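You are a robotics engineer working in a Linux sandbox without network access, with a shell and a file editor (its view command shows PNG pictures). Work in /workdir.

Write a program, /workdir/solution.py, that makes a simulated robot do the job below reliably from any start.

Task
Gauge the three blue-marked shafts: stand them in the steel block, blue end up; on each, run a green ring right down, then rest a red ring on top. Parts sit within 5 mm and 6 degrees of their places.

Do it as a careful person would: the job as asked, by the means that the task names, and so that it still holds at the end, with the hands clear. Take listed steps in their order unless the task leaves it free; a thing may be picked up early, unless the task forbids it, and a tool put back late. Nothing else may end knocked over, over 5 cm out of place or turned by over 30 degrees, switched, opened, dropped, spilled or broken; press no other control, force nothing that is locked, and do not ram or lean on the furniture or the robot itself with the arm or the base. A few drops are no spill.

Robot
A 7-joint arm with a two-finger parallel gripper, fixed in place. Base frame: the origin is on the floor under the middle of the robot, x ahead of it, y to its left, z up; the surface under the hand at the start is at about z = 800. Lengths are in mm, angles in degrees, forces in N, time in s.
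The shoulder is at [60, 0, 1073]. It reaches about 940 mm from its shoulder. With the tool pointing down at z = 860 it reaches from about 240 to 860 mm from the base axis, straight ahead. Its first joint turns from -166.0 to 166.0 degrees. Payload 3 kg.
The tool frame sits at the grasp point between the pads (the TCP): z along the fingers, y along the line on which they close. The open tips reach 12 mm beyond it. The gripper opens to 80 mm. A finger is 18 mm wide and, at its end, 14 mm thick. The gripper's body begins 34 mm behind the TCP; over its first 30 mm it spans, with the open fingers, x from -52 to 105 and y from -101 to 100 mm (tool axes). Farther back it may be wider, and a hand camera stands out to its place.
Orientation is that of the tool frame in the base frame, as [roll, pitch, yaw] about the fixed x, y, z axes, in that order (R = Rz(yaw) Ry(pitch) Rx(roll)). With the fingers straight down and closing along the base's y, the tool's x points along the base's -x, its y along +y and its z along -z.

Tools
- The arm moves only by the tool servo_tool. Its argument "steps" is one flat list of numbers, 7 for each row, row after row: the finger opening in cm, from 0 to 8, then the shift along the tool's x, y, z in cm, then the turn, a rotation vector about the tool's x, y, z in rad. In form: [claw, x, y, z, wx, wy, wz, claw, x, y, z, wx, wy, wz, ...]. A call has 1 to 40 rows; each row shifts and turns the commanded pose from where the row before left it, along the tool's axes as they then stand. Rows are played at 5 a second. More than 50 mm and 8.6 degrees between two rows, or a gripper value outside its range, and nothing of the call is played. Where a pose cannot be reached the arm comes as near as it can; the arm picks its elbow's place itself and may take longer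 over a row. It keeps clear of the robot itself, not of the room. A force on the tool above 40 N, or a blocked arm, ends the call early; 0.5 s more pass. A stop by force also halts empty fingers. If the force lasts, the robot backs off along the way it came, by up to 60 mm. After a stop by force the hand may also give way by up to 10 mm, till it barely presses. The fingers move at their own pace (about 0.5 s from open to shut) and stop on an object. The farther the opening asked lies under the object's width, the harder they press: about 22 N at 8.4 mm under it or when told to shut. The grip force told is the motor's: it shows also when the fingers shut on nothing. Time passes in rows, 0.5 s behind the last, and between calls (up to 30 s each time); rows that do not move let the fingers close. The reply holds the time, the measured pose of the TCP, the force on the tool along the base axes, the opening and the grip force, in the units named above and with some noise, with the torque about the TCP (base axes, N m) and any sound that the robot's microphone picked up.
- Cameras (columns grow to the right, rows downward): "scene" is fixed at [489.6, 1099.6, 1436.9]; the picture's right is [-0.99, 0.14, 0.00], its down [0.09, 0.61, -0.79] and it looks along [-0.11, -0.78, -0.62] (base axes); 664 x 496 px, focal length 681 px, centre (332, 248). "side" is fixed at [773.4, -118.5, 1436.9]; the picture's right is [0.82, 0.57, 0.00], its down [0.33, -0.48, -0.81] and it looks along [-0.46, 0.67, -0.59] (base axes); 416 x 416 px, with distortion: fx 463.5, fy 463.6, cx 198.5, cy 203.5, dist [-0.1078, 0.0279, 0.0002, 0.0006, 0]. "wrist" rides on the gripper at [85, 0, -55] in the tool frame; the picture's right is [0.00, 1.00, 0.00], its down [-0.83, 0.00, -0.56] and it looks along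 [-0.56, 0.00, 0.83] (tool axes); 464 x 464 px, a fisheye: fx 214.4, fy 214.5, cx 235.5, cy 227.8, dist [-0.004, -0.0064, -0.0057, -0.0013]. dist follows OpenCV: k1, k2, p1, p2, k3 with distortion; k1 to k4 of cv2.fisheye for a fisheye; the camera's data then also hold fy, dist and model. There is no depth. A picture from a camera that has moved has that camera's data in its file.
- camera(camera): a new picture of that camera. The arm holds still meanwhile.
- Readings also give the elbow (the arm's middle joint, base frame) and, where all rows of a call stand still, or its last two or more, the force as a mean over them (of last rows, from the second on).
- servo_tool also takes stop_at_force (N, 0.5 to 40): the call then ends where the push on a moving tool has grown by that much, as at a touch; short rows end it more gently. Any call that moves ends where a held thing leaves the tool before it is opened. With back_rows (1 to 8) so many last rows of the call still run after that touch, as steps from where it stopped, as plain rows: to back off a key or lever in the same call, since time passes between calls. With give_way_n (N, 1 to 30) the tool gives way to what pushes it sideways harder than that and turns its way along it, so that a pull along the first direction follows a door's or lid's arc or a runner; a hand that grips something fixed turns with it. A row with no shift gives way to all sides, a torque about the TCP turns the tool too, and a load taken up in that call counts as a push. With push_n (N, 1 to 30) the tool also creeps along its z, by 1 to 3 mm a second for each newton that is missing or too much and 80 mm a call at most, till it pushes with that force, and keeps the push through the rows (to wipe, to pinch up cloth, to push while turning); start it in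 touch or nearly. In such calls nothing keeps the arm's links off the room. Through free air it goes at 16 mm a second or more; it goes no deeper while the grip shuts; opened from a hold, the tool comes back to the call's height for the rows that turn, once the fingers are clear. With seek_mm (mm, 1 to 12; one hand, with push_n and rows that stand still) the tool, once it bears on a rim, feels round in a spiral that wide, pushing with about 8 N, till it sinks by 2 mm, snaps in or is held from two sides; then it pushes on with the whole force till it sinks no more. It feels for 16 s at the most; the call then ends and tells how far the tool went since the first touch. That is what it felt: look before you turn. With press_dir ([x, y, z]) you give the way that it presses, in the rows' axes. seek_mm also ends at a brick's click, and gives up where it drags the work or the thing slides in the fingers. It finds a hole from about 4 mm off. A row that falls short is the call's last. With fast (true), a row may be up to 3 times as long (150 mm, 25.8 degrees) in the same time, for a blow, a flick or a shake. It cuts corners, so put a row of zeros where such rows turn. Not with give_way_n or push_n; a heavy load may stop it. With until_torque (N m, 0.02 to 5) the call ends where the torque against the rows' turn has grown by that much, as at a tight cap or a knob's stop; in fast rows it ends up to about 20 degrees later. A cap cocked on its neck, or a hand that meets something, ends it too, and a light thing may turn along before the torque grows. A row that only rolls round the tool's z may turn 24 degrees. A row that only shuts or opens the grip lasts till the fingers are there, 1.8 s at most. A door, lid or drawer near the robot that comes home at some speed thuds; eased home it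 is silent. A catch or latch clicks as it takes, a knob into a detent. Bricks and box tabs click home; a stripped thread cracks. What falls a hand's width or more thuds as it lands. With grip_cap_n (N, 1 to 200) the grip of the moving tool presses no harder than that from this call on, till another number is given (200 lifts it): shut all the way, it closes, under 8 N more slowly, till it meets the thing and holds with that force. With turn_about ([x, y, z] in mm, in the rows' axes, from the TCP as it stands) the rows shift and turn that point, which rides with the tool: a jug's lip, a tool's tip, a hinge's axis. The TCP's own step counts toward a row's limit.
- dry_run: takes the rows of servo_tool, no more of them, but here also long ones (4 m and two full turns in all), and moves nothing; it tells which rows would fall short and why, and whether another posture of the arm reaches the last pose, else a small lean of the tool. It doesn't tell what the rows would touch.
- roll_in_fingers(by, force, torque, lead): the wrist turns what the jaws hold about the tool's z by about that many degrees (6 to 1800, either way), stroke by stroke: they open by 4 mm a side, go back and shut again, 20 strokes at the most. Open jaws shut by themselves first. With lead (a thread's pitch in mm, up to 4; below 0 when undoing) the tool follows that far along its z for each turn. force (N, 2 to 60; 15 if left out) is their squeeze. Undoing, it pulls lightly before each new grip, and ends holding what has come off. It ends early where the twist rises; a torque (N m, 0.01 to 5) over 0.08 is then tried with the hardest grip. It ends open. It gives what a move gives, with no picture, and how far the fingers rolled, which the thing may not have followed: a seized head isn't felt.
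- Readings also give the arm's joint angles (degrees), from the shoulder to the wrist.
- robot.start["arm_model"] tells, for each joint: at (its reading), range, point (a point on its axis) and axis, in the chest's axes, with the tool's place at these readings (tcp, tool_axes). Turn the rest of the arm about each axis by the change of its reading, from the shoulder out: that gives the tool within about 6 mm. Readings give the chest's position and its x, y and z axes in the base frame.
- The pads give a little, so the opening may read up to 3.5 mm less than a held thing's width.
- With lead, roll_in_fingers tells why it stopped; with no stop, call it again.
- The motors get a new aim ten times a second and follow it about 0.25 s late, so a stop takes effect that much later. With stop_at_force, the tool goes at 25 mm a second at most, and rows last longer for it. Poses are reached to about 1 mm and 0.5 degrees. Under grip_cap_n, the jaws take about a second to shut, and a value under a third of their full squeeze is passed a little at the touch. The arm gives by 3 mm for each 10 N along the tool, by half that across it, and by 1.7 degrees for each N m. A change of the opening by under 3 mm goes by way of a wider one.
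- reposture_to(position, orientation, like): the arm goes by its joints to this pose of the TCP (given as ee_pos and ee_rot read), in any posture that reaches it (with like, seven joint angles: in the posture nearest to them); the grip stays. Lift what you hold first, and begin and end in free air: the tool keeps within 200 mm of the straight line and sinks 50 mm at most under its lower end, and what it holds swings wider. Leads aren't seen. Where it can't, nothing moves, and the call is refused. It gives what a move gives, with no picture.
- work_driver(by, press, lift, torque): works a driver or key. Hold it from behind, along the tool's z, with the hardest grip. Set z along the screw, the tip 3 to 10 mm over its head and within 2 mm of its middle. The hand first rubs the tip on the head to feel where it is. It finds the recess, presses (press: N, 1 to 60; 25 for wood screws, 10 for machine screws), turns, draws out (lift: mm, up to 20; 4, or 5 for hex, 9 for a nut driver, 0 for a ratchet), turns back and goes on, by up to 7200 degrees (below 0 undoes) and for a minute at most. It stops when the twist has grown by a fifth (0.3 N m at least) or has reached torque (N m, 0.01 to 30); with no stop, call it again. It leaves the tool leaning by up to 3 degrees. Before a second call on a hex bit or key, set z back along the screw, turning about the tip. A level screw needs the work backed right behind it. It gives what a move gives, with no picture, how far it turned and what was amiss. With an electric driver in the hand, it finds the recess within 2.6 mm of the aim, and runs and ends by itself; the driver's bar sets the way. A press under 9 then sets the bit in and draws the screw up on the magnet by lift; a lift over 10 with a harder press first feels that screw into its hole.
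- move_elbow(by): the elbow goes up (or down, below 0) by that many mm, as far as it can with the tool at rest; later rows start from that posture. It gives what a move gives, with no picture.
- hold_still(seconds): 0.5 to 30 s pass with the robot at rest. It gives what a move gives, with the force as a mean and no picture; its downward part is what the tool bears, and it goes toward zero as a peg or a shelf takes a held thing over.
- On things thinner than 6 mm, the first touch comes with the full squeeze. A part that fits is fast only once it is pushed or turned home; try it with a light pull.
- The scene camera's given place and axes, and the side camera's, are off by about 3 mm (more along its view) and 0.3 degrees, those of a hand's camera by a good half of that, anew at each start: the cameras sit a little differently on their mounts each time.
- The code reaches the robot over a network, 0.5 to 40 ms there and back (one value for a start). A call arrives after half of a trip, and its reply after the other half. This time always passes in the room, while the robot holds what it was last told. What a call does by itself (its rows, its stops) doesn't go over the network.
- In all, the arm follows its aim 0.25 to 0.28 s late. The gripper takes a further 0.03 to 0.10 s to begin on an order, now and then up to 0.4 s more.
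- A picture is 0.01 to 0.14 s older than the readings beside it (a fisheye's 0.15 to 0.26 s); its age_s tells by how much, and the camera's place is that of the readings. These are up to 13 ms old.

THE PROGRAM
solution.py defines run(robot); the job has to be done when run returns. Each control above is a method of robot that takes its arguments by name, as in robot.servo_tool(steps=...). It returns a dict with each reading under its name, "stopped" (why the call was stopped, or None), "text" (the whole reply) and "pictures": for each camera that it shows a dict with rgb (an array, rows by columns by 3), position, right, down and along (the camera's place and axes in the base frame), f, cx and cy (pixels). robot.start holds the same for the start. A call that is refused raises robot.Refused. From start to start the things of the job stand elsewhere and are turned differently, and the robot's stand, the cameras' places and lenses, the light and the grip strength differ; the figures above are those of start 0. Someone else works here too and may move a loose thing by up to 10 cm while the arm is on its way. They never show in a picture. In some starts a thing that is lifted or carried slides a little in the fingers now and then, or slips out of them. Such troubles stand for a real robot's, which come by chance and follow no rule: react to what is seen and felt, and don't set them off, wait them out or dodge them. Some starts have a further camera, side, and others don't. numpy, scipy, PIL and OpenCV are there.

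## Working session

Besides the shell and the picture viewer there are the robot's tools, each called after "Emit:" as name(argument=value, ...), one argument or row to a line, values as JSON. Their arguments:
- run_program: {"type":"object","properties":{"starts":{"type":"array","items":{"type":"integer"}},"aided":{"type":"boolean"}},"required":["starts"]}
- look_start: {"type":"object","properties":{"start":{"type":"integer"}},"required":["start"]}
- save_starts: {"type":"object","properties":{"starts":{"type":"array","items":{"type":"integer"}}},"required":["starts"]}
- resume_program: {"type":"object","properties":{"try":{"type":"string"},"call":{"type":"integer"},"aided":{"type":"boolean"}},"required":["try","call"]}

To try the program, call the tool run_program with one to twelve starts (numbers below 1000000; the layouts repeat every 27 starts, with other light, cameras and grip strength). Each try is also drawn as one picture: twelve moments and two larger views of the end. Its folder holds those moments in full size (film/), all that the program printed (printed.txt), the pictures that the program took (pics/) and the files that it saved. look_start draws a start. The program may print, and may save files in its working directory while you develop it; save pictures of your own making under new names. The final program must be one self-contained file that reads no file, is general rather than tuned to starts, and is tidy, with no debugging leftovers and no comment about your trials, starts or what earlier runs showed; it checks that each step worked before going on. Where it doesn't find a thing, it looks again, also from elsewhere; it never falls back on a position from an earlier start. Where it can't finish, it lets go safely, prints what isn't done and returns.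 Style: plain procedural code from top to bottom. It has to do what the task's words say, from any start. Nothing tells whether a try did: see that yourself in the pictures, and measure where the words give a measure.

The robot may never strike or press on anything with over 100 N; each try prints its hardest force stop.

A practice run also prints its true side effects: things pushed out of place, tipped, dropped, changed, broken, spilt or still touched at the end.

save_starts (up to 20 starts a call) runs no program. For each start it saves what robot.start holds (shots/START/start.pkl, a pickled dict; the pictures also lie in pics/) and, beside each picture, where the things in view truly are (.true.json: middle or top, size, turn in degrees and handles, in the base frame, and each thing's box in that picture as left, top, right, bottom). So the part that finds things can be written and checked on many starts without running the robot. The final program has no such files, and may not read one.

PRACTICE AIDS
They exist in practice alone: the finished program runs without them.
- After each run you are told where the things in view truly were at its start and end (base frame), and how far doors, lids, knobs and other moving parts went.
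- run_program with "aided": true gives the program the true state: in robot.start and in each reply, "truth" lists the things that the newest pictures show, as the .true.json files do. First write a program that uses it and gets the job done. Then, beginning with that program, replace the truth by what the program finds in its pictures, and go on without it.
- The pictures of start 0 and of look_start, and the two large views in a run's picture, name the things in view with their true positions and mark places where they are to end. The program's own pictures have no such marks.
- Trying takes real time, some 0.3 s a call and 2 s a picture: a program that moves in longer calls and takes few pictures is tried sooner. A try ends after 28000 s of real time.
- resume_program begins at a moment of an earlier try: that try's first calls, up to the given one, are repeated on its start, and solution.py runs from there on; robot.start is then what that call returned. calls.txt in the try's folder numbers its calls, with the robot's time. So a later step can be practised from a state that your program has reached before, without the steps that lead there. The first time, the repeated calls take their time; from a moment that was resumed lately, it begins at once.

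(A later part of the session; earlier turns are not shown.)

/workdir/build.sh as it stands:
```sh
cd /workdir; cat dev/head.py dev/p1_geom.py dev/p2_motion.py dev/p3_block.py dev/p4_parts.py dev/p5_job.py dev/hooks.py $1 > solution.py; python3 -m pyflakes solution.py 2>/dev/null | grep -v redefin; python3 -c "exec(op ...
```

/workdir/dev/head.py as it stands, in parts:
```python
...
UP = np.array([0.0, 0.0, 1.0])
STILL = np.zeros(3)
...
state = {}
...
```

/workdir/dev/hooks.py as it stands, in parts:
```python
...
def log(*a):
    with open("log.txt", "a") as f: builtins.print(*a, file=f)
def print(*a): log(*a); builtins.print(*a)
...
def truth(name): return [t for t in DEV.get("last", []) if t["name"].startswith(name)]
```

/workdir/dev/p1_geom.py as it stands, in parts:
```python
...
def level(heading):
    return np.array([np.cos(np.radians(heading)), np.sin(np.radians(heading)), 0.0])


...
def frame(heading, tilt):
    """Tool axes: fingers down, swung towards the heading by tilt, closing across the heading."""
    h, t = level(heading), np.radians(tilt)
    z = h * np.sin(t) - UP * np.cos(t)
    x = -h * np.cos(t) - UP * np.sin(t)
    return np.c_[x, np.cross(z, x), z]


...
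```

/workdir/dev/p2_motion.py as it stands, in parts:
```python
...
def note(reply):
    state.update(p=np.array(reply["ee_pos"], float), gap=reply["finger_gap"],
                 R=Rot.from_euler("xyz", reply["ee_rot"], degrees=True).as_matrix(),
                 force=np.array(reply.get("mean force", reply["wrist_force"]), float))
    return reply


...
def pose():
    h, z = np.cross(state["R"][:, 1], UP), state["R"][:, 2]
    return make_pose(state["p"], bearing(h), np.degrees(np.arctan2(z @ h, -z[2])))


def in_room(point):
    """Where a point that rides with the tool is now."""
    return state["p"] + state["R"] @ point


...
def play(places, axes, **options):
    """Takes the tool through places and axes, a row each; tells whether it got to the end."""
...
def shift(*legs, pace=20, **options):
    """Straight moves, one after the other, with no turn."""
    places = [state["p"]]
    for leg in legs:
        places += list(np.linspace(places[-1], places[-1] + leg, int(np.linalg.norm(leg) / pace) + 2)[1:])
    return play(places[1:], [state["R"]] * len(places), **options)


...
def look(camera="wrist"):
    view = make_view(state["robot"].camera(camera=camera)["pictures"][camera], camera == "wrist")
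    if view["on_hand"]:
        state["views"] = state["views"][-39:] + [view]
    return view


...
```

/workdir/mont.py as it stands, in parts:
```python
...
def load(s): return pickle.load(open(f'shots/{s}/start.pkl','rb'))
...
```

```bash
cd /workdir; cat > /tmp/t_jam.py <<'E'

def run(robot):
    state.clear()
    state.update({"robot": robot, "opening": 0, "mount": np.zeros(6), "bias": np.zeros(3), "done": set(),
                  "views": [], "low things": [], "trail": [], "tried": [], "blocked": []})
    note(robot.start)
    rng = np.random.default_rng(1)
    c = np.array([582.3, 611.0, 1063.5]); R0 = frame(45.3, 27.2)
    out = []
    for k in range(90):
        goal = c + [*rng.uniform(-1.5, 1.5, 2), 2.5]
        if state["p"][2] < c[2] + 2: shift((c[2] + 2.5 - state["p"][2]) * UP, pace=3, stop_at_force=12)
        play([goal] * 4, [R0] * 4)
        p0 = state["p"].copy(); t0 = pose()[3:]
        shift(-8 * UP, pace=1.6, stop_at_force=4)
        res = [round(state["p"][2] - c[2], 1)]; p1 = state["p"].copy()
        if -2.5 < res[-1] < -0.25:
            for f in (4, 8):
                shift(-5 * UP, pace=1.0, stop_at_force=f)
                res.append(round(state["p"][2] - c[2], 1))
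                if res[-1] < -2.5: break
        out.append((p0 - c, p1 - c, t0, res))
        log("HOP", (p0 - c)[:2], (p1 - c)[:2], t0, [float(r) for r in res])
    pickle.dump(out, open("hops.pkl", "wb"))
E
sh build.sh /tmp/t_jam.py
```

```text
(no output)
```

Emit:
resume_program(
  try="020_start51",
  call=173,
)

```text
start 51: the program ran to its end; ended at 799 s after 270 calls; force stops 0; side effects: green ring is still touched; picture: runs/022_start51/film.png
truly, at the start (base frame, mm): blue-marked shaft middle [487.0, 466.0, 821.0], turned -46.0 degrees; blue-marked shaft middle [517.0, 493.0, 821.0], turned -46.0 degrees; blue-marked shaft middle [548.0, 519.0, 821.0], turned -46.0 degrees; green ring gauge middle [422.0, 670.0, 805.0], turned -125.0 degrees; green ring gauge middle [337.0, 676.0, 805.0], turned 64.0 degrees; green ring gauge middle [352.0, 592.0, 805.0], turned -89.0 degrees; red ring gauge middle [762.0, 361.0, 805.0], turned -151.0 degrees; red ring gauge middle [719.0, 511.0, 805.0], turned 20.0 degrees; red ring gauge middle [573.0, 384.0, 805.0], turned 169.0 degrees; top tool cabinet drawer middle [395.0, -254.0, 841.0], slid to 0.0 (shut 0.0, open 375.0)
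truly, at the end (base frame, mm): blue-marked shaft middle [487.0, 466.0, 821.0], turned -46.0 degrees; blue-marked shaft middle [517.0, 492.0, 821.0], turned -46.0 degrees; blue-marked shaft middle [546.0, 653.0, 933.0], turned 1.0 degrees; green ring gauge middle [422.0, 670.0, 805.0], turned -125.0 degrees; green ring gauge middle [337.0, 676.0, 805.0], turned 64.0 degrees; green ring gauge middle [585.0, 613.0, 1042.0], turned 91.0 degrees; red ring gauge middle [762.0, 361.0, 805.0], turned -151.0 degrees; red ring gauge middle [719.0, 511.0, 805.0], turned 20.0 degrees; red ring gauge middle [573.0, 384.0, 805.0], turned 169.0 degrees; gauge block middle [585.0, 614.0, 819.0], turned -45.0 degrees; long shaft rest middle [517.0, 492.0, 811.0], turned -46.0 degrees; reject crate middle [643.0, 799.0, 837.0], turned -45.0 degrees; idle roller middle [835.0, 538.0, 850.0], turned to 0.0 degrees (shut 0.0, open 360.0); power key of the roller stand middle [815.0, 518.0, 821.0], slid to -0.0 (shut 0.0, open 2.0); driven roller middle [855.0, 558.0, 850.0], turned to 0.0 degrees (shut 0.0, open 360.0); notched comb middle [355.0, 812.0, 811.0], turned -45.0 degrees
truly, parts that move: top tool cabinet drawer slides from 0 (shut) to 375 (open) mm: 0 at the start, 0 to 0 on the way, 0 at the end; idle roller turns from 0 (shut) to 360 (open) degrees: 0 at the start, 0 to 0 on the way, 0 at the end; power key of the roller stand slides from 0 (shut) to 2 (open) mm: -0 at the start, -0 to -0 on the way, -0 at the end; driven roller turns from 0 (shut) to 360 (open) degrees: 0 at the start, 0 to 0 on the way, 0 at the end
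```

```bash
cd /workdir; python3 - <<'E'
import pickle,numpy as np
o=pickle.load(open('runs/022_start51/hops.pkl','rb'))
np.set_printoptions(precision=2,suppress=True)
ok=np.array([r[3][0]<-2.5 for r in o]); P=np.array([r[1][:2] for r in o]); c=P[ok].mean(0); print(ok.mean(),c)
for i in np.argsort(np.linalg.norm(P-c,axis=1)): print(i,round(np.linalg.norm(P[i]-c),2),P[i]-c,o[i][2],[float(x) for x in o[i][3]], end=' | ' if i%2 else '\n')
E
```

```text
1.0 [0.22 0.22]
58 0.22 [ 0.18 -0.12] [45.4 27.2] [-5.0]
44 0.28 [ 0.18 -0.22] [45.14 27.1 ] [-5.6]
76 0.36 [-0.22  0.28] [45.4 27.2] [-4.5]
50 0.47 [0.38 0.28] [45.14 27.1 ] [-5.0]
87 0.49 [0.08 0.48] [45.4 27.2] [-5.9] | 59 0.51 [-0.42  0.28] [45.4 27.2] [-3.5] | 2 0.57 [-0.42  0.38] [45.68 27.3 ] [-6.3]
64 0.59 [-0.52  0.28] [45.4 27.2] [-5.3]
56 0.59 [-0.12  0.58] [45.4 27.2] [-4.4]
67 0.61 [0.58 0.18] [45.4 27.2] [-4.5] | 20 0.65 [0.58 0.28] [45.35 26.9 ] [-5.2]
61 0.68 [-0.62  0.28] [45.4 27.2] [-4.1] | 68 0.68 [-0.02  0.68] [44.9 27.2] [-5.8]
89 0.71 [0.68 0.18] [45.45 27.2 ] [-5.9] | 75 0.72 [ 0.68 -0.22] [45.4 27.2] [-5.8] | 18 0.73 [-0.72 -0.12] [45.45 26.9 ] [-4.7]
73 0.74 [-0.72  0.18] [45.4 27.2] [-4.6] | 74 0.82 [ 0.08 -0.82] [44.9 27.2] [-5.3]
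13 0.82 [0.58 0.58] [45.45 27.  ] [-4.7] | 55 0.85 [-0.22 -0.82] [45.4 27.2] [-6.1] | 26 0.87 [-0.82  0.28] [45.4 27.2] [-6.2]
60 0.92 [-0.62  0.68] [44.9 27.2] [-7.5]
53 0.94 [ 0.18 -0.92] [45.14 27.1 ] [-5.5] | 62 0.94 [ 0.78 -0.52] [45.4 27.2] [-5.4]
5 0.94 [-0.52  0.78] [45.66 27.  ] [-6.1] | 43 0.99 [ 0.98 -0.12] [45.4 27.2] [-5.2] | 82 0.99 [ 0.98 -0.12] [45.4 27.2] [-5.5]
52 1.0 [ 0.78 -0.62] [45.61 27.3 ] [-6.0]
15 1.02 [-0.72 -0.72] [44.95 27.  ] [-6.6] | 48 1.02 [-1.02 -0.02] [45.1 26.7] [-4.2]
81 1.02 [ 0.88 -0.52] [45.4 27.2] [-3.9] | 78 1.03 [-1.02 -0.12] [45.4 27.2] [-5.3]
88 1.07 [-1.02 -0.32] [44.9 27.2] [-5.2]
36 1.08 [1.08 0.08] [45.4 27.2] [-5.6]
27 1.09 [-1.02  0.38] [45.4 27.2] [-3.9] | 16 1.11 [0.88 0.68] [45.45 27.  ] [-6.7]
83 1.13 [-1.02  0.48] [44.9 27.2] [-5.8] | 79 1.13 [-0.32  1.08] [44.9 27.2] [-7.0] | 24 1.13 [-1.12  0.18] [44.9 27.3] [-5.4]
3 1.16 [ 1.08 -0.42] [45.16 27.  ] [-4.6] | 34 1.18 [0.78 0.88] [45.4 27.2] [-6.4]
51 1.19 [ 1.18 -0.12] [45.11 27.3 ] [-7.0] | 47 1.19 [-0.42 -1.12] [45.61 27.3 ] [-6.3] | 71 1.22 [-1.22 -0.12] [45.4 27.2] [-6.0] | 8 1.28 [-0.82  0.98] [45.13 27.2 ] [-4.6]
25 1.31 [0.28 1.28] [45.36 26.8 ] [-5.8] | 66 1.37 [1.28 0.48] [45.37 27.4 ] [-6.5]
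29 1.4 [ 1.38 -0.22] [45.4 27.2] [-5.8] | 65 1.42 [-1.42 -0.02] [45.3 27.2] [-6.6] | 35 1.42 [-1.42 -0.02] [44.9 27.2] [-5.5] | 21 1.47 [-0.82 -1.22] [45.4 27.3] [-4.3] | 86 1.48 [ 0.68 -1.32] [45.4 27.2] [-4.7]
49 1.53 [-1.42  0.58] [45.61 27.3 ] [-5.1] | 33 1.55 [-1.32 -0.82] [45.4 27.2] [-4.5] | 41 1.6 [ 1.48 -0.62] [45.4 27.2] [-4.1] | 31 1.61 [-0.62  1.48] [45.4 27.2] [-6.6] | 23 1.63 [0.38 1.58] [45.4 27.3] [-5.8] | 10 1.64 [ 0.98 -1.32] [45.16 27.  ] [-5.9]
80 1.65 [-0.72  1.48] [45.4 27.2] [-6.2]
19 1.69 [-0.92 -1.42] [44.91 27.6 ] [-4.9] | 38 1.72 [0.68 1.58] [45.4 27.2] [-6.3]
4 1.76 [ 0.68 -1.62] [45.18 27.2 ] [-6.2]
9 1.77 [-1.62 -0.72] [45.7 27.4] [-5.2] | 22 1.83 [ 1.68 -0.72] [45.4 27.3] [-6.2]
39 1.85 [0.78 1.68] [45.4 27.2] [-6.1] | 12 1.85 [ 1.78 -0.52] [45.45 27.  ] [-3.9]
45 1.87 [-0.42 -1.82] [45.14 27.1 ] [-5.6] | 7 1.94 [-1.32 -1.42] [45.16 27.  ] [-5.9] | 11 1.99 [0.18 1.98] [45.16 27.  ] [-6.1] | 72 2.03 [-0.42  1.98] [45.4 27.2] [-6.3]
54 2.05 [ 1.98 -0.52] [45.3 27.2] [-5.6]
0 2.12 [0.38 2.08] [45.15 27.5 ] [-5.9]
32 2.12 [ 2.08 -0.42] [45.4 27.2] [-5.4]
14 2.14 [-0.82  1.98] [45.45 27.  ] [-4.6]
70 2.16 [-2.12 -0.42] [45.4 27.2] [-5.9]
77 2.2 [-1.92  1.08] [45.4 27.2] [-4.8] | 69 2.2 [ 2.18 -0.32] [45.4 27.2] [-4.7] | 37 2.23 [ 0.18 -2.22] [45.4 27.2] [-4.8] | 57 2.39 [ 1.28 -2.02] [45.4 27.2] [-4.9] | 84 2.42 [-0.82  2.28] [45.4 27.2] [-6.2]
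85 2.46 [ 2.38 -0.62] [45.4 27.2] [-5.5] | 28 2.47 [1.98 1.48] [45.4 27.2] [-6.1]
6 2.55 [-1.72  1.88] [45.2 27.5] [-5.0]
46 2.62 [-1.22 -2.32] [45.11 27.3 ] [-6.7]
63 2.63 [-2.62 -0.22] [45.4 27.2] [-4.2] | 1 2.67 [-2.52  0.88] [45.16 27.  ] [-5.6] | 42 2.72 [ 1.58 -2.22] [45.4 27.2] [-6.0]
17 2.82 [1.78 2.18] [45.41 27.6 ] [-3.9] | 40 2.93 [ 0.28 -2.92] [44.9 27.2] [-5.9]
30 3.42 [-0.12 -3.42] [44.9 27.2] [-5.6]
```

```bash
cd /workdir; cat > /tmp/t_jam.py <<'E'

def run(robot):
    state.clear()
    state.update({"robot": robot, "opening": 0, "mount": np.zeros(6), "bias": np.zeros(3), "done": set(),
                  "views": [], "low things": [], "trail": [], "tried": [], "blocked": []})
    note(robot.start)
    rng = np.random.default_rng(1)
    c = np.array([582.3, 611.0, 1063.5]); R0 = frame(45.3, 27.2)
    out = []; flat = -9
    for k in range(90):
        goal = c + [*rng.uniform(-1.5, 1.5, 2), 7]
        if state["p"][2] < c[2] + 6: shift((c[2] + 7 - state["p"][2]) * UP, pace=3, stop_at_force=12)
        play([goal] * 4, [R0] * 4)
        p0 = state["p"].copy(); t0 = pose()[3:]
        shift(-13 * UP, pace=1.6, stop_at_force=4)
        res = [round(state["p"][2] - c[2], 1)]; p1 = state["p"].copy()
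        if res[0] > -2.5:
            for f in (4, 8):
                shift(-5 * UP, pace=1.0, stop_at_force=f)
                res.append(round(state["p"][2] - c[2], 1))
                if res[-1] < res[0] - 2.5: break
        out.append((p0 - c, p1 - c, t0, res))
        log("HOP", (p0 - c)[:2], (p1 - c)[:2], t0, [float(r) for r in res])
        if k % 15 == 0: look()
    pickle.dump(out, open("hops.pkl", "wb"))
E
sh build.sh /tmp/t_jam.py
```

```text
(no output)
```

Emit:
resume_program(
  try="020_start51",
  call=173,
  aided=true,
)

```text
start 51: the program ran to its end; ended at 886 s after 276 calls; force stops 0; side effects: green ring is still touched; picture: runs/023_start51/film.png
truly, at the start (base frame, mm): blue-marked shaft middle [487.0, 466.0, 821.0], turned -46.0 degrees; blue-marked shaft middle [517.0, 493.0, 821.0], turned -46.0 degrees; blue-marked shaft middle [548.0, 519.0, 821.0], turned -46.0 degrees; green ring gauge middle [422.0, 670.0, 805.0], turned -125.0 degrees; green ring gauge middle [337.0, 676.0, 805.0], turned 64.0 degrees; green ring gauge middle [352.0, 592.0, 805.0], turned -89.0 degrees; red ring gauge middle [762.0, 361.0, 805.0], turned -151.0 degrees; red ring gauge middle [719.0, 511.0, 805.0], turned 20.0 degrees; red ring gauge middle [573.0, 384.0, 805.0], turned 169.0 degrees; top tool cabinet drawer middle [395.0, -254.0, 841.0], slid to 0.0 (shut 0.0, open 375.0)
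truly, at the end (base frame, mm): blue-marked shaft middle [487.0, 466.0, 821.0], turned -46.0 degrees; blue-marked shaft middle [517.0, 492.0, 821.0], turned -46.0 degrees; blue-marked shaft middle [546.0, 653.0, 933.0], turned 1.0 degrees; green ring gauge middle [422.0, 670.0, 805.0], turned -125.0 degrees; green ring gauge middle [337.0, 676.0, 805.0], turned 64.0 degrees; green ring gauge middle [585.0, 611.0, 1040.0], turned 92.0 degrees; red ring gauge middle [762.0, 361.0, 805.0], turned -151.0 degrees; red ring gauge middle [719.0, 511.0, 805.0], turned 20.0 degrees; red ring gauge middle [573.0, 384.0, 805.0], turned 169.0 degrees; gauge block middle [585.0, 614.0, 819.0], turned -45.0 degrees; long shaft rest middle [517.0, 492.0, 811.0], turned -46.0 degrees; reject crate middle [643.0, 799.0, 837.0], turned -45.0 degrees; idle roller middle [835.0, 538.0, 850.0], turned to 0.0 degrees (shut 0.0, open 360.0); power key of the roller stand middle [815.0, 518.0, 821.0], slid to -0.0 (shut 0.0, open 2.0); driven roller middle [855.0, 558.0, 850.0], turned to 0.0 degrees (shut 0.0, open 360.0); notched comb middle [355.0, 812.0, 811.0], turned -45.0 degrees
truly, parts that move: top tool cabinet drawer slides from 0 (shut) to 375 (open) mm: 0 at the start, 0 to 0 on the way, 0 at the end; idle roller turns from 0 (shut) to 360 (open) degrees: 0 at the start, 0 to 0 on the way, 0 at the end; power key of the roller stand slides from 0 (shut) to 2 (open) mm: -0 at the start, -0 to -0 on the way, -0 at the end; driven roller turns from 0 (shut) to 360 (open) degrees: 0 at the start, 0 to 0 on the way, 0 at the end
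```

```bash
cd /workdir; grep "truly in hand green" runs/023_start51/log.txt; python3 - <<'E'
import pickle,numpy as np
o=pickle.load(open('runs/023_start51/hops.pkl','rb'))
np.set_printoptions(precision=1,suppress=True)
ok=np.array([r[3][0]<-2.5 for r in o]); P=np.array([r[1][:2] for r in o]); c=P[ok].mean(0); print(ok.mean(),c)
for k,i in enumerate(np.argsort(np.linalg.norm(P-c,axis=1))): print(i,round(np.linalg.norm(P[i]-c),1),P[i]-c,[float(x) for x in o[i][3]], end=' | ' if k%3<2 else '\n')
E
```

```text
      truly in hand green ring gauge [ 2.8 -0.1 12.4] [ 585.  615. 1045.] 91.0 3 [1039.0, 1051.0]
      truly in hand green ring gauge [ 2.9 -0.2 12.7] [ 584.  612. 1045.] 91.0 2 [1039.0, 1051.0]
      truly in hand green ring gauge [ 5.2 -0.1 15.5] [ 583.  611. 1043.] 91.0 10 [1034.0, 1052.0]
      truly in hand green ring gauge [ 5.2 -0.1 15.9] [ 585.  611. 1040.] 91.0 10 [1032.0, 1049.0]
      truly in hand green ring gauge [ 5.8  0.3 16. ] [ 583.  614. 1039.] 91.0 14 [1028.0, 1049.0]
      truly in hand green ring gauge [ 5.8  0.2 16.1] [ 585.  613. 1040.] 91.0 15 [1029.0, 1050.0]
1.0 [-0.2 -0.2]
5 0.2 [0.2 0.1] [-6.6] | 72 0.3 [-0.3  0.1] [-6.1] | 36 0.3 [-0.2  0.3] [-6.7]
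62 0.4 [-0.3  0.2] [-6.2] | 50 0.5 [ 0.2 -0.4] [-7.5] | 44 0.5 [-0.3  0.4] [-6.5]
80 0.5 [-0.2  0.5] [-6.3] | 38 0.5 [ 0.3 -0.4] [-6.3] | 49 0.6 [0.6 0.1] [-6.1]
64 0.7 [0.6 0.4] [-5.6] | 2 0.7 [-0.6  0.4] [-5.7] | 82 0.8 [-0.2 -0.7] [-8.0]
13 0.8 [0.3 0.8] [-5.6] | 67 0.8 [ 0.1 -0.8] [-6.4] | 61 0.8 [-0.7 -0.4] [-5.2]
86 0.9 [ 0.6 -0.6] [-6.1] | 33 0.9 [-0.8 -0.3] [-4.7] | 71 1.0 [-0.9  0.4] [-6.2]
11 1.0 [-0.5  0.9] [-6.6] | 52 1.0 [ 0.6 -0.8] [-5.1] | 20 1.0 [0.9 0.6] [-6.8]
77 1.1 [-1.   0.3] [-4.6] | 85 1.1 [ 0.5 -0.9] [-7.0] | 79 1.1 [-0.4  1. ] [-7.0]
48 1.1 [-0.9 -0.5] [-5.8] | 16 1.1 [ 1.1 -0.1] [-8.0] | 88 1.1 [-0.7  0.9] [-7.2]
51 1.1 [ 1.1 -0.3] [-6.2] | 9 1.1 [-1.  -0.5] [-6.6] | 15 1.2 [-0.5 -1. ] [-5.9]
37 1.2 [-0.3 -1.1] [-6.2] | 3 1.2 [ 1.2 -0.2] [-7.1] | 57 1.2 [ 1.2 -0.2] [-6.6]
47 1.2 [-1.2 -0. ] [-7.2] | 31 1.2 [1.2 0.4] [-5.8] | 58 1.2 [ 0.7 -1. ] [-5.8]
41 1.2 [ 0.2 -1.2] [-6.7] | 1 1.3 [-0.9  0.9] [-5.6] | 18 1.3 [-1.2 -0.3] [-6.9]
54 1.3 [ 1.3 -0.3] [-6.9] | 87 1.3 [-0.5 -1.2] [-5.4] | 23 1.4 [ 1.3 -0.4] [-6.6]
73 1.4 [-1.1  0.8] [-4.8] | 35 1.4 [-1.3 -0.3] [-6.9] | 69 1.4 [ 0.6 -1.2] [-6.2]
10 1.4 [ 1.1 -0.8] [-5.2] | 70 1.4 [-1.  -0.9] [-6.2] | 74 1.4 [ 0.1 -1.4] [-6.0]
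32 1.4 [ 1.4 -0.4] [-5.9] | 43 1.5 [ 1.5 -0. ] [-5.0] | 29 1.5 [ 1.5 -0.1] [-6.4]
65 1.5 [-0.8  1.3] [-5.6] | 34 1.5 [1.1 1.1] [-6.1] | 60 1.5 [-0.4  1.5] [-7.6]
75 1.6 [1.5 0.5] [-6.5] | 55 1.6 [ 1.2 -1. ] [-6.4] | 30 1.6 [-0.8 -1.4] [-4.3]
27 1.7 [-1.2 -1.1] [-6.3] | 66 1.7 [1.6 0.6] [-6.2] | 28 1.7 [1.  1.4] [-7.4]
26 1.7 [-1.2  1.2] [-6.9] | 14 1.7 [-0.3  1.7] [-4.0] | 19 1.7 [-0.5 -1.6] [-5.7]
89 1.7 [ 1.1 -1.3] [-6.0] | 8 1.7 [-1.7 -0.3] [-4.0] | 21 1.8 [-1.  -1.4] [-6.4]
7 1.8 [-1.5  1. ] [-5.7] | 59 1.8 [ 0.5 -1.7] [-6.0] | 12 1.8 [1.2 1.4] [-4.9]
78 1.8 [-1.8 -0.2] [-5.3] | 56 1.9 [-1.4  1.3] [-6.2] | 22 1.9 [1.8 0.7] [-7.1]
40 1.9 [ 1.  -1.6] [-7.0] | 53 2.0 [-0.3 -1.9] [-5.1] | 83 2.0 [-1.2  1.6] [-5.6]
45 2.0 [ 1.  -1.7] [-7.0] | 17 2.0 [0.4 2. ] [-4.4] | 81 2.1 [ 2.1 -0.1] [-6.0]
0 2.1 [0.6 2.1] [-6.2] | 4 2.2 [-0.9 -2. ] [-7.6] | 39 2.2 [1.1 2. ] [-6.9]
24 2.3 [-1.6  1.6] [-6.4] | 25 2.3 [1.9 1.3] [-6.2] | 6 2.5 [-0.3  2.5] [-8.0]
42 2.6 [ 2.3 -1.2] [-6.3] | 63 2.7 [-2.5 -0.8] [-6.6] | 84 2.7 [-0.4  2.7] [-7.2]
46 2.8 [-1.9 -2. ] [-6.7] | 68 2.8 [1.  2.7] [-6.0] | 76 2.9 [-2.6  1.3] [-5.2]
```

```bash
cd /workdir; cat > /tmp/t_jam.py <<'E'

def run(robot):
    state.clear()
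    state.update({"robot": robot, "opening": 0, "mount": np.zeros(6), "bias": np.zeros(3), "done": set(),
                  "views": [], "low things": [], "trail": [], "tried": [], "blocked": []})
    note(robot.start)
    rng = np.random.default_rng(1)
    c = np.array([582.3, 611.0, 1063.5]); R0 = frame(45.3, 27.2)
    out = []; flat = -9
    for k in range(70):
        goal = c + [*rng.uniform(-1.3, 1.3, 2), 19]
        shift((c[2] + 19 - state["p"][2]) * UP, pace=3, stop_at_force=12)
        play([goal] * 4, [R0] * 4)
        p0 = state["p"].copy(); t0 = pose()[3:]
        if k % 5 == 0: look()
        shift(-22.5 * UP, pace=1.6, stop_at_force=4)
        res = [round(state["p"][2] - c[2], 1)]; p1 = state["p"].copy()
        if res[0] > -2.0:
            for f in (4, 8):
                shift(-4 * UP, pace=1.0, stop_at_force=f)
                res.append(round(state["p"][2] - c[2], 1))
                if res[-1] < res[0] - 2.0: break
        out.append((p0 - c, p1 - c, t0, res))
        log("HOP", (p0 - c)[:2], (p1 - c)[:2], t0, [float(r) for r in res])
    pickle.dump(out, open("hops.pkl", "wb"))
E
sh build.sh /tmp/t_jam.py
```

```text
(no output)
```

Emit:
resume_program(
  try="020_start51",
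  call=172,
  aided=true,
)

```text
start 51: the program ran to its end; ended at 911 s after 229 calls; force stops 0; side effects: green ring is still touched; picture: runs/024_start51/film.png
truly, at the start (base frame, mm): blue-marked shaft middle [487.0, 466.0, 821.0], turned -46.0 degrees; blue-marked shaft middle [517.0, 493.0, 821.0], turned -46.0 degrees; blue-marked shaft middle [548.0, 519.0, 821.0], turned -46.0 degrees; green ring gauge middle [422.0, 670.0, 805.0], turned -125.0 degrees; green ring gauge middle [337.0, 676.0, 805.0], turned 64.0 degrees; green ring gauge middle [352.0, 592.0, 805.0], turned -89.0 degrees; red ring gauge middle [762.0, 361.0, 805.0], turned -151.0 degrees; red ring gauge middle [719.0, 511.0, 805.0], turned 20.0 degrees; red ring gauge middle [573.0, 384.0, 805.0], turned 169.0 degrees; top tool cabinet drawer middle [395.0, -254.0, 841.0], slid to 0.0 (shut 0.0, open 375.0)
truly, at the end (base frame, mm): blue-marked shaft middle [487.0, 466.0, 821.0], turned -46.0 degrees; blue-marked shaft middle [517.0, 492.0, 821.0], turned -46.0 degrees; blue-marked shaft middle [546.0, 653.0, 933.0], turned 1.0 degrees; green ring gauge middle [422.0, 670.0, 805.0], turned -125.0 degrees; green ring gauge middle [337.0, 676.0, 805.0], turned 64.0 degrees; green ring gauge middle [585.0, 613.0, 1044.0], turned 91.0 degrees; red ring gauge middle [762.0, 361.0, 805.0], turned -151.0 degrees; red ring gauge middle [719.0, 511.0, 805.0], turned 20.0 degrees; red ring gauge middle [573.0, 384.0, 805.0], turned 169.0 degrees; gauge block middle [585.0, 614.0, 819.0], turned -45.0 degrees; long shaft rest middle [517.0, 492.0, 811.0], turned -46.0 degrees; reject crate middle [643.0, 799.0, 837.0], turned -45.0 degrees; idle roller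 middle [835.0, 538.0, 850.0], turned to 0.0 degrees (shut 0.0, open 360.0); power key of the roller stand middle [815.0, 518.0, 821.0], slid to -0.0 (shut 0.0, open 2.0); driven roller middle [855.0, 558.0, 850.0], turned to 0.0 degrees (shut 0.0, open 360.0); notched comb middle [355.0, 812.0, 811.0], turned -45.0 degrees
truly, parts that move: top tool cabinet drawer slides from 0 (shut) to 375 (open) mm: 0 at the start, 0 to 0 on the way, 0 at the end; power key of the roller stand slides from 0 (shut) to 2 (open) mm: -0 at the start, -0 to -0 on the way, -0 at the end; idle roller turns from 0 (shut) to 360 (open) degrees: 0 at the start, 0 to 0 on the way, 0 at the end; right bench drawer slides from 0 (shut) to 340 (open) mm: 0 at the start, 0 to 0 on the way, 0 at the end; driven roller turns from 0 (shut) to 360 (open) degrees: 0 at the start, 0 to 0 on the way, 0 at the end
```

```bash
cd /workdir; grep "truly in hand green" runs/024_start51/log.txt; python3 - <<'E'
import pickle,numpy as np
o=pickle.load(open('runs/024_start51/hops.pkl','rb'))
np.set_printoptions(precision=1,suppress=True)
ok=np.array([r[3][0]<-2.0 for r in o]); P=np.array([r[1][:2] for r in o]); c=P[ok].mean(0); print(ok.mean(),c)
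for k,i in enumerate(np.argsort(np.linalg.norm(P-c,axis=1))): print(i,round(np.linalg.norm(P[i]-c),1),P[i]-c,[float(x) for x in o[i][3]], end=' | ' if k%3<2 else '\n')
E
```

```text
      truly in hand green ring gauge [ 2.9  0.3 12.5] [ 584.  614. 1070.] 91.0 3 [1064.0, 1076.0]
      truly in hand green ring gauge [ 2.9  0.  11.8] [ 585.  614. 1070.] 91.0 2 [1064.0, 1075.0]
      truly in hand green ring gauge [ 2.9  0.3 12.9] [ 584.  613. 1069.] 91.0 2 [1064.0, 1075.0]
      truly in hand green ring gauge [ 2.9 -0.2 12.5] [ 585.  613. 1071.] 91.0 3 [1065.0, 1077.0]
      truly in hand green ring gauge [ 3.5  0.2 12.4] [ 584.  614. 1069.] 91.0 3 [1063.0, 1075.0]
      truly in hand green ring gauge [ 3.2 -0.3 12.1] [ 585.  613. 1070.] 91.0 3 [1064.0, 1076.0]
      truly in hand green ring gauge [ 3.6  0.  12.7] [ 583.  612. 1070.] 91.0 2 [1064.0, 1076.0]
      truly in hand green ring gauge [ 2.4  0.3 12. ] [ 584.  614. 1070.] 91.0 2 [1064.0, 1075.0]
      truly in hand green ring gauge [ 2.9 -0.  12.4] [ 585.  613. 1071.] 91.0 2 [1065.0, 1077.0]
      truly in hand green ring gauge [ 2.6  0.1 12.3] [ 584.  612. 1071.] 91.0 3 [1065.0, 1077.0]
      truly in hand green ring gauge [ 3.8 -0.6 14.1] [ 585.  613. 1068.] 91.0 4 [1061.0, 1074.0]
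      truly in hand green ring gauge [ 3.7 -0.  15.1] [ 585.  613. 1068.] 91.0 4 [1062.0, 1075.0]
      truly in hand green ring gauge [ 4.   0.2 15.1] [ 585.  615. 1068.] 91.0 4 [1062.0, 1075.0]
      truly in hand green ring gauge [ 4.6 -0.  15.3] [ 584.  613. 1067.] 91.0 9 [1058.0, 1075.0]
0.9285714285714286 [-0.2 -0.3]
59 0.0 [ 0. -0.] [-2.6] | 9 0.3 [ 0.2 -0.1] [-3.9] | 23 0.3 [-0.3  0.1] [-3.0]
2 0.3 [0.2 0.3] [-4.2] | 36 0.4 [-0.4 -0. ] [-3.5] | 16 0.5 [ 0.3 -0.3] [-4.0]
44 0.5 [-0.4  0.4] [-3.2] | 55 0.5 [ 0.4 -0.3] [-4.0] | 62 0.6 [0.4 0.4] [-3.8]
6 0.6 [-0.2  0.6] [-2.9] | 52 0.6 [ 0.3 -0.5] [-3.3] | 5 0.6 [0.6 0.2] [-3.4]
54 0.7 [ 0.6 -0.2] [-3.3] | 68 0.7 [0.5 0.5] [-3.6] | 28 0.7 [0.7 0.1] [-1.3, -6.1]
47 0.8 [-0.8 -0. ] [-3.0] | 17 0.9 [-0.8 -0.3] [-3.5] | 34 0.9 [0.4 0.8] [-3.9]
50 0.9 [ 0.8 -0.3] [-2.4] | 56 0.9 [-0.9  0.1] [-4.1] | 33 0.9 [0.6 0.7] [-3.0]
64 0.9 [-0.8  0.5] [-2.7] | 69 0.9 [0.7 0.6] [-3.6] | 43 0.9 [0.9 0.2] [-2.1]
25 1.0 [0.9 0.3] [-2.5] | 42 1.0 [ 0.6 -0.7] [-3.7] | 61 1.0 [0.6 0.8] [-4.0]
0 1.0 [0.2 1. ] [-2.9] | 51 1.0 [0.8 0.6] [-3.7] | 65 1.0 [-0.2 -1. ] [-3.3]
57 1.0 [-0.5 -0.9] [-4.6] | 53 1.1 [0.  1.1] [-1.3, -5.8] | 58 1.1 [-1.  -0.4] [-3.6]
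3 1.1 [ 0.3 -1. ] [-3.7] | 38 1.1 [0.2 1.1] [-3.6] | 24 1.1 [-1.1  0.2] [-3.0]
10 1.1 [ 0.4 -1. ] [-4.5] | 45 1.1 [-1.   0.6] [-2.7] | 22 1.2 [-0.7 -0.9] [-1.6, -6.3]
48 1.2 [-0.7  1. ] [-2.4] | 13 1.3 [-1.3  0.2] [-2.3] | 20 1.3 [0.8 1.1] [-4.5]
31 1.4 [0.1 1.4] [-3.5] | 49 1.4 [-1.3 -0.5] [-2.9] | 7 1.4 [-1.3 -0.5] [-1.8, -6.3]
14 1.4 [-1.3 -0.5] [-3.1] | 15 1.5 [-0.4 -1.4] [-3.5] | 29 1.5 [ 1.5 -0.1] [-1.5, -7.7]
26 1.5 [-1.   1.2] [-3.1] | 11 1.6 [0.5 1.5] [-3.1] | 60 1.6 [0.5 1.5] [-3.1]
40 1.6 [ 1.4 -0.8] [-3.9] | 32 1.6 [ 1.5 -0.6] [-3.3] | 46 1.7 [ 0.9 -1.4] [-4.4]
27 1.7 [-1.3 -1.1] [-3.2] | 41 1.7 [ 0.1 -1.7] [-3.5] | 19 1.8 [-0.9 -1.5] [-5.0]
4 1.8 [-0.1 -1.8] [-3.4] | 67 1.9 [1.8 0.7] [-3.3] | 8 2.0 [-1.8  1. ] [-3.5]
1 2.1 [-2.   0.7] [-2.5] | 18 2.1 [-2.1  0.5] [-3.4] | 63 2.2 [-0.7 -2.1] [-3.5]
37 2.3 [ 1.1 -2. ] [-3.4] | 21 2.4 [ 2.1 -1. ] [-2.5] | 66 2.4 [1.9 1.4] [-2.5]
12 2.4 [0.8 2.3] [-3.1] | 35 2.6 [-2.5  0.8] [-2.8] | 30 2.7 [-2.4 -1.2] [-3.3]
39 3.0 [2.7 1.3] [-3.2] | 
```

```bash
cd /workdir; cat > /tmp/t_jam.py <<'E'

def run(robot):
    state.clear()
    state.update({"robot": robot, "opening": 0, "mount": np.zeros(6), "bias": np.zeros(3), "done": set(),
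                  "views": [], "low things": [], "trail": [], "tried": [], "blocked": []})
    note(robot.start); look()
    rng = np.random.default_rng(1)
    mid = np.array([2.9, 0, 12.6]); c = np.array([582.3, 611.0, 1063.5]) + frame(45.3, 27.2) @ mid
    out = []
    for k in range(60):
        d = [0, -3, 3, -1.5, 1.5][k % 5]; R0 = frame(45.3, 27.2 + d)
        goal = c - R0 @ mid + [*rng.uniform(-1.3, 1.3, 2), 19]
        shift((goal[2] - state["p"][2]) * UP, pace=3, stop_at_force=12)
        play([goal] * 5, [R0] * 5)
        look(); t = [t for t in truth("green") if t["centre"][2] > 1000][0]
        shift(-23 * UP, pace=1.6, stop_at_force=4)
        res = in_room(mid) - c
        out.append((d, t["tilt"], t["foot_top_z"], res))
        log("HOP", k, d, t["tilt"], t["foot_top_z"], res.round(1))
E
sh build.sh /tmp/t_jam.py
```

```text
(no output)
```

Emit:
resume_program(
  try="020_start51",
  call=172,
  aided=true,
)

```text
start 51: the program ran to its end; ended at 848 s after 241 calls; force stops 0; side effects: green ring is still touched; picture: runs/025_start51/film.png
truly, at the start (base frame, mm): blue-marked shaft middle [487.0, 466.0, 821.0], turned -46.0 degrees; blue-marked shaft middle [517.0, 493.0, 821.0], turned -46.0 degrees; blue-marked shaft middle [548.0, 519.0, 821.0], turned -46.0 degrees; green ring gauge middle [422.0, 670.0, 805.0], turned -125.0 degrees; green ring gauge middle [337.0, 676.0, 805.0], turned 64.0 degrees; green ring gauge middle [352.0, 592.0, 805.0], turned -89.0 degrees; red ring gauge middle [762.0, 361.0, 805.0], turned -151.0 degrees; red ring gauge middle [719.0, 511.0, 805.0], turned 20.0 degrees; red ring gauge middle [573.0, 384.0, 805.0], turned 169.0 degrees; top tool cabinet drawer middle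 [395.0, -254.0, 841.0], slid to 0.0 (shut 0.0, open 375.0)
truly, at the end (base frame, mm): blue-marked shaft middle [487.0, 466.0, 821.0], turned -46.0 degrees; blue-marked shaft middle [517.0, 492.0, 821.0], turned -46.0 degrees; blue-marked shaft middle [546.0, 653.0, 933.0], turned 1.0 degrees; green ring gauge middle [422.0, 670.0, 805.0], turned -125.0 degrees; green ring gauge middle [337.0, 676.0, 805.0], turned 64.0 degrees; green ring gauge middle [585.0, 614.0, 1045.0], turned 91.0 degrees; red ring gauge middle [762.0, 361.0, 805.0], turned -151.0 degrees; red ring gauge middle [719.0, 511.0, 805.0], turned 20.0 degrees; red ring gauge middle [573.0, 384.0, 805.0], turned 169.0 degrees; gauge block middle [585.0, 614.0, 819.0], turned -45.0 degrees; long shaft rest middle [517.0, 492.0, 811.0], turned -46.0 degrees; reject crate middle [643.0, 799.0, 837.0], turned -45.0 degrees; idle roller middle [835.0, 538.0, 850.0], turned to 0.0 degrees (shut 0.0, open 360.0); power key of the roller stand middle [815.0, 518.0, 821.0], slid to -0.0 (shut 0.0, open 2.0); driven roller middle [855.0, 558.0, 850.0], turned to 0.0 degrees (shut 0.0, open 360.0); notched comb middle [355.0, 812.0, 811.0], turned -45.0 degrees
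truly, parts that move: top tool cabinet drawer slides from 0 (shut) to 375 (open) mm: 0 at the start, 0 to 0 on the way, 0 at the end; idle roller turns from 0 (shut) to 360 (open) degrees: 0 at the start, 0 to 0 on the way, 0 at the end; driven roller turns from 0 (shut) to 360 (open) degrees: 0 at the start, 0 to 0 on the way, 0 at the end; power key of the roller stand slides from 0 (shut) to 2 (open) mm: -0 at the start, -0 to -0 on the way, -0 at the end
```

```bash
cd /workdir; head -4 runs/025_start51/log.txt; grep HOP runs/025_start51/log.txt | cut -c5- | paste - - 
```

```text
  t414 c0 _run_code<_run_module_as_main [ 582.   610.5 1080.9   45.2   27.1] F [ 0.  -0.4 -0.4] gap 30.5 [47, 33, 3, 78, -6, 41, 7]  
[pic 0 wrist run]
      truly in hand green ring gauge [ 2.6  0.4 12. ] [ 584.  613. 1069.] 91.0 3 [1063.0, 1075.0]
  t415 c2 shift<_run_code [ 582.8  610.4 1083.3   45.2   27.1] F [-0.6 -0.7 -1.1] gap 30.5 [47, 33, 3, 77, -5, 41, 7]  
0 0 3 [1064.0, 1076.0] [ 0.5  1.2 -3.8]	1 -3 6 [1063.0, 1078.0] [-1.4  1.3 -3.3]
2 3 1 [1065.0, 1075.0] [-0.3  0.2 -3.8]	3 -1.5 4 [1064.0, 1078.0] [ 0.1 -1.6 -4.5]
4 1.5 1 [1065.0, 1076.0] [ 1.2 -1.4 -3.2]	5 0 3 [1064.0, 1076.0] [ 2.  -0.1 -4.3]
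6 -3 5 [1064.0, 1078.0] [ 0.1  1.4 -4.5]	7 3 1 [1066.0, 1076.0] [-1.3 -0.7 -3. ]
8 -1.5 4 [1064.0, 1077.0] [-0.6 -1.9 -3.6]	9 1.5 1 [1064.0, 1075.0] [-1.6 -1.1 -3.5]
10 0 2 [1064.0, 1075.0] [ 1.1  0.9 -4.8]	11 -3 5 [1063.0, 1077.0] [-0.9  1.9 -4.6]
12 3 0 [1066.0, 1076.0] [ 0.8 -0.5 -4. ]	13 -1.5 4 [1064.0, 1076.0] [-0.1 -1.5 -4.5]
14 1.5 1 [1065.0, 1076.0] [ 0.3  1.6 -3.4]	15 0 2 [1064.0, 1075.0] [ 1.6 -1.9 -5.9]
16 -3 6 [1063.0, 1077.0] [ 1.  -0.1 -3.5]	17 3 0 [1065.0, 1076.0] [-0.3  0.8 -3.3]
18 -1.5 4 [1063.0, 1076.0] [-2.1 -1.2 -5.2]	19 1.5 1 [1065.0, 1075.0] [ 0.8 -0.7 -2.7]
20 0 2 [1065.0, 1077.0] [ 0.8  1.3 -3. ]	21 -3 6 [1063.0, 1078.0] [-0.5 -0.  -3.5]
22 3 0 [1065.0, 1075.0] [ 0.7 -1.3 -3.8]	23 -1.5 4 [1064.0, 1077.0] [-0.5 -0.7 -5.4]
24 1.5 1 [1065.0, 1076.0] [-1.2  2.1 -2.2]	25 0 2 [1064.0, 1076.0] [ 0.4  1.6 -4.7]
26 -3 6 [1062.0, 1077.0] [-0.2  0.1 -4.6]	27 3 1 [1065.0, 1075.0] [-0.7  0.3 -5.1]
28 -1.5 3 [1063.0, 1076.0] [ 1.3  0.7 -5.8]	29 1.5 5 [1060.0, 1074.0] [ 1.1 -1.1 -3.3]
30 0 6 [1060.0, 1074.0] [-0.6 -2.6 -2.8]	31 -3 9 [1058.0, 1075.0] [ 0.9  1.4 -3.5]
32 3 3 [1061.0, 1073.0] [ 0.3 -0.2 -2.5]	33 -1.5 7 [1059.0, 1075.0] [-1.5  0.7 -6.1]
34 1.5 5 [1060.0, 1073.0] [ 1.   1.7 -3. ]	35 0 6 [1060.0, 1075.0] [-0.6  0.6 -4.5]
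36 -3 9 [1058.0, 1075.0] [ 1.3  1.9 -2.7]	37 3 3 [1060.0, 1073.0] [-0.1 -3.1 -4.9]
38 -1.5 7 [1059.0, 1075.0] [ 1.2 -0.4 -6.2]	39 1.5 5 [1060.0, 1073.0] [ 0.9  1.5 -3.2]
40 0 6 [1059.0, 1073.0] [ 1.5 -1.  -4.4]	41 -3 9 [1057.0, 1074.0] [ 1.9 -0.2 -5.1]
42 3 3 [1060.0, 1073.0] [ 0.3 -1.3 -4.7]	43 -1.5 7 [1059.0, 1075.0] [ 0.5 -0.9 -5.2]
44 1.5 5 [1060.0, 1073.0] [ 1.  -0.8 -3.2]	45 0 6 [1059.0, 1073.0] [ 0.9 -3.  -4.7]
46 -3 9 [1058.0, 1075.0] [-0.4 -1.6 -4.3]	47 3 3 [1061.0, 1074.0] [-1.   0.6 -3.2]
48 -1.5 7 [1058.0, 1074.0] [-1.6 -0.7 -4.5]	49 1.5 5 [1061.0, 1075.0] [-1.8  2.5 -2.5]
50 0 6 [1059.0, 1074.0] [ 0.7 -0.1 -4. ]	51 -3 9 [1058.0, 1075.0] [ 0.9 -0.4 -2.8]
52 3 3 [1060.0, 1073.0] [ 2.   0.3 -2.3]	53 -1.5 7 [1059.0, 1075.0] [ 0.  -1.6 -4.7]
54 1.5 5 [1060.0, 1074.0] [ 1.8 -0.9 -4.2]	55 0 6 [1059.0, 1074.0] [ 0.5 -0.  -4. ]
56 -3 9 [1058.0, 1075.0] [-0.2  1.  -4.8]	57 3 3 [1060.0, 1073.0] [-0.3 -1.5 -1.1]
58 -1.5 7 [1060.0, 1075.0] [ 0.7 -1.2 -5.5]	59 1.5 5 [1060.0, 1074.0] [ 0.2  0.3 -3.1]
```

```bash
cd /workdir; cat > /tmp/t_jam.py <<'E'

def run(robot):
    state.clear()
    state.update({"robot": robot, "opening": 0, "mount": np.zeros(6), "bias": np.zeros(3), "done": set(),
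                  "views": [], "low things": [], "trail": [], "tried": [], "blocked": []})
    note(robot.start); look()
    rng = np.random.default_rng(2)
    mid = np.array([2.9, 0, 12.6]); c = np.array([582.3, 611.0, 1063.5]) + frame(45.3, 27.2) @ mid
    for k in range(24):
        d = [3, 0][k % 2]; R0 = frame(45.3, 27.2 + d)
        goal = c - R0 @ mid + [*rng.uniform(-1.6, 1.6, 2), 22]
        shift((goal[2] - state["p"][2]) * UP, pace=3, stop_at_force=12)
        if k: shift(40 * UP, -80 * level(45), STILL, STILL, 80 * level(45), pace=20)
        play([goal] * 6, [R0] * 6)
        look(); t = [t for t in truth("green") if t["centre"][2] > 1000][0]
        shift((1036 - t["centre"][2] + 5) * UP, pace=1.6, stop_at_force=4)
        res = in_room(mid) - c
        look(); u = [t for t in truth("green") if t["centre"][2] > 1000][0]
        log("HOP", k, d, t["tilt"], t["foot_top_z"], res.round(1), u["centre"], u["tilt"])
E
sh build.sh /tmp/t_jam.py
```

```text
(no output)
```

Emit:
resume_program(
  try="020_start51",
  call=172,
  aided=true,
)

```text
start 51: the program ran to its end; ended at 706 s after 144 calls; force stops 0; side effects: green ring is still touched; picture: runs/026_start51/film.png
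truly, at the start (base frame, mm): blue-marked shaft middle [487.0, 466.0, 821.0], turned -46.0 degrees; blue-marked shaft middle [517.0, 493.0, 821.0], turned -46.0 degrees; blue-marked shaft middle [548.0, 519.0, 821.0], turned -46.0 degrees; green ring gauge middle [422.0, 670.0, 805.0], turned -125.0 degrees; green ring gauge middle [337.0, 676.0, 805.0], turned 64.0 degrees; green ring gauge middle [352.0, 592.0, 805.0], turned -89.0 degrees; red ring gauge middle [762.0, 361.0, 805.0], turned -151.0 degrees; red ring gauge middle [719.0, 511.0, 805.0], turned 20.0 degrees; red ring gauge middle [573.0, 384.0, 805.0], turned 169.0 degrees; top tool cabinet drawer middle [395.0, -254.0, 841.0], slid to 0.0 (shut 0.0, open 375.0)
truly, at the end (base frame, mm): blue-marked shaft middle [487.0, 466.0, 821.0], turned -46.0 degrees; blue-marked shaft middle [517.0, 492.0, 821.0], turned -46.0 degrees; blue-marked shaft middle [546.0, 653.0, 933.0], turned 1.0 degrees; green ring gauge middle [422.0, 670.0, 805.0], turned -125.0 degrees; green ring gauge middle [337.0, 676.0, 805.0], turned 64.0 degrees; green ring gauge middle [585.0, 615.0, 1039.0], turned 91.0 degrees; red ring gauge middle [762.0, 361.0, 805.0], turned -151.0 degrees; red ring gauge middle [719.0, 511.0, 805.0], turned 20.0 degrees; red ring gauge middle [573.0, 384.0, 805.0], turned 169.0 degrees; gauge block middle [585.0, 614.0, 819.0], turned -45.0 degrees; long shaft rest middle [517.0, 492.0, 811.0], turned -46.0 degrees; reject crate middle [643.0, 799.0, 837.0], turned -45.0 degrees; idle roller middle [835.0, 538.0, 850.0], turned to 0.0 degrees (shut 0.0, open 360.0); power key of the roller stand middle [815.0, 518.0, 821.0], slid to -0.0 (shut 0.0, open 2.0); driven roller middle [855.0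, 558.0, 850.0], turned to 0.0 degrees (shut 0.0, open 360.0); notched comb middle [355.0, 812.0, 811.0], turned -45.0 degrees
truly, parts that move: top tool cabinet drawer slides from 0 (shut) to 375 (open) mm: 0 at the start, 0 to 0 on the way, 0 at the end; idle roller turns from 0 (shut) to 360 (open) degrees: 0 at the start, 0 to 0 on the way, 0 at the end; driven roller turns from 0 (shut) to 360 (open) degrees: 0 at the start, 0 to 0 on the way, 0 at the end; power key of the roller stand slides from 0 (shut) to 2 (open) mm: -0 at the start, -0 to -0 on the way, -0 at the end
```

```bash
cd /workdir; grep HOP runs/026_start51/log.txt | cut -c5-
```

```text
0 3 0 [1068.0, 1078.0] [-0.9 -0.5 -9.6] [583.0, 613.0, 1042.0] 0
1 0 2 [1069.0, 1081.0] [  2.9  -2.7 -12.5] [587.0, 611.0, 1039.0] 2
2 3 0 [1069.0, 1079.0] [  0.1  -0.7 -11.8] [585.0, 613.0, 1039.0] 0
3 0 2 [1067.0, 1079.0] [  0.2  -2.4 -12.5] [585.0, 611.0, 1039.0] 2
4 3 0 [1067.0, 1077.0] [ -4.4  -0.8 -10.4] [580.0, 612.0, 1041.0] 0
5 0 2 [1068.0, 1080.0] [  0.4  -0.8 -11.9] [585.0, 612.0, 1039.0] 2
6 3 0 [1067.0, 1078.0] [ 2.7 -1.7 -7.9] [587.0, 612.0, 1043.0] 0
7 0 2 [1064.0, 1076.0] [ 1.8 -0.1 -9.2] [586.0, 613.0, 1042.0] 2
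8 3 2 [1066.0, 1077.0] [ 1.9  0.9 -6.8] [587.0, 614.0, 1042.0] 2
9 0 4 [1064.0, 1078.0] [-0.6 -0.1 -8.3] [584.0, 613.0, 1040.0] 4
10 3 1 [1063.0, 1074.0] [-2.6  1.4 -5.9] [582.0, 615.0, 1043.0] 1
11 0 5 [1061.0, 1075.0] [ 0.5 -0.4 -5.9] [585.0, 613.0, 1043.0] 5
12 3 1 [1065.0, 1077.0] [-0.3  1.8 -9.6] [584.0, 615.0, 1039.0] 1
13 0 4 [1066.0, 1079.0] [-0.5  1.4 -9. ] [584.0, 615.0, 1039.0] 4
14 3 2 [1063.0, 1075.0] [-1.4 -0.8 -5. ] [583.0, 613.0, 1043.0] 2
15 0 4 [1066.0, 1079.0] [ 0.   2.2 -7.5] [585.0, 616.0, 1041.0] 4
16 3 2 [1065.0, 1076.0] [-0.6  2.6 -7.2] [584.0, 616.0, 1041.0] 2
17 0 5 [1064.0, 1077.0] [-0.5  0.5 -6.9] [584.0, 614.0, 1041.0] 5
18 3 1 [1066.0, 1077.0] [ 2.4  0.6 -7.2] [587.0, 614.0, 1041.0] 1
19 0 4 [1063.0, 1076.0] [ 2.3  0.6 -7.1] [587.0, 614.0, 1041.0] 4
20 3 2 [1063.0, 1074.0] [ 0.1  0.4 -5.8] [585.0, 614.0, 1043.0] 2
21 0 4 [1064.0, 1077.0] [ 2.2 -0.8 -6.9] [587.0, 613.0, 1041.0] 4
22 3 2 [1065.0, 1077.0] [ 1.6  1.8 -9. ] [586.0, 615.0, 1039.0] 2
23 0 4 [1062.0, 1076.0] [-0.1  1.4 -9.2] [585.0, 615.0, 1039.0] 4
```

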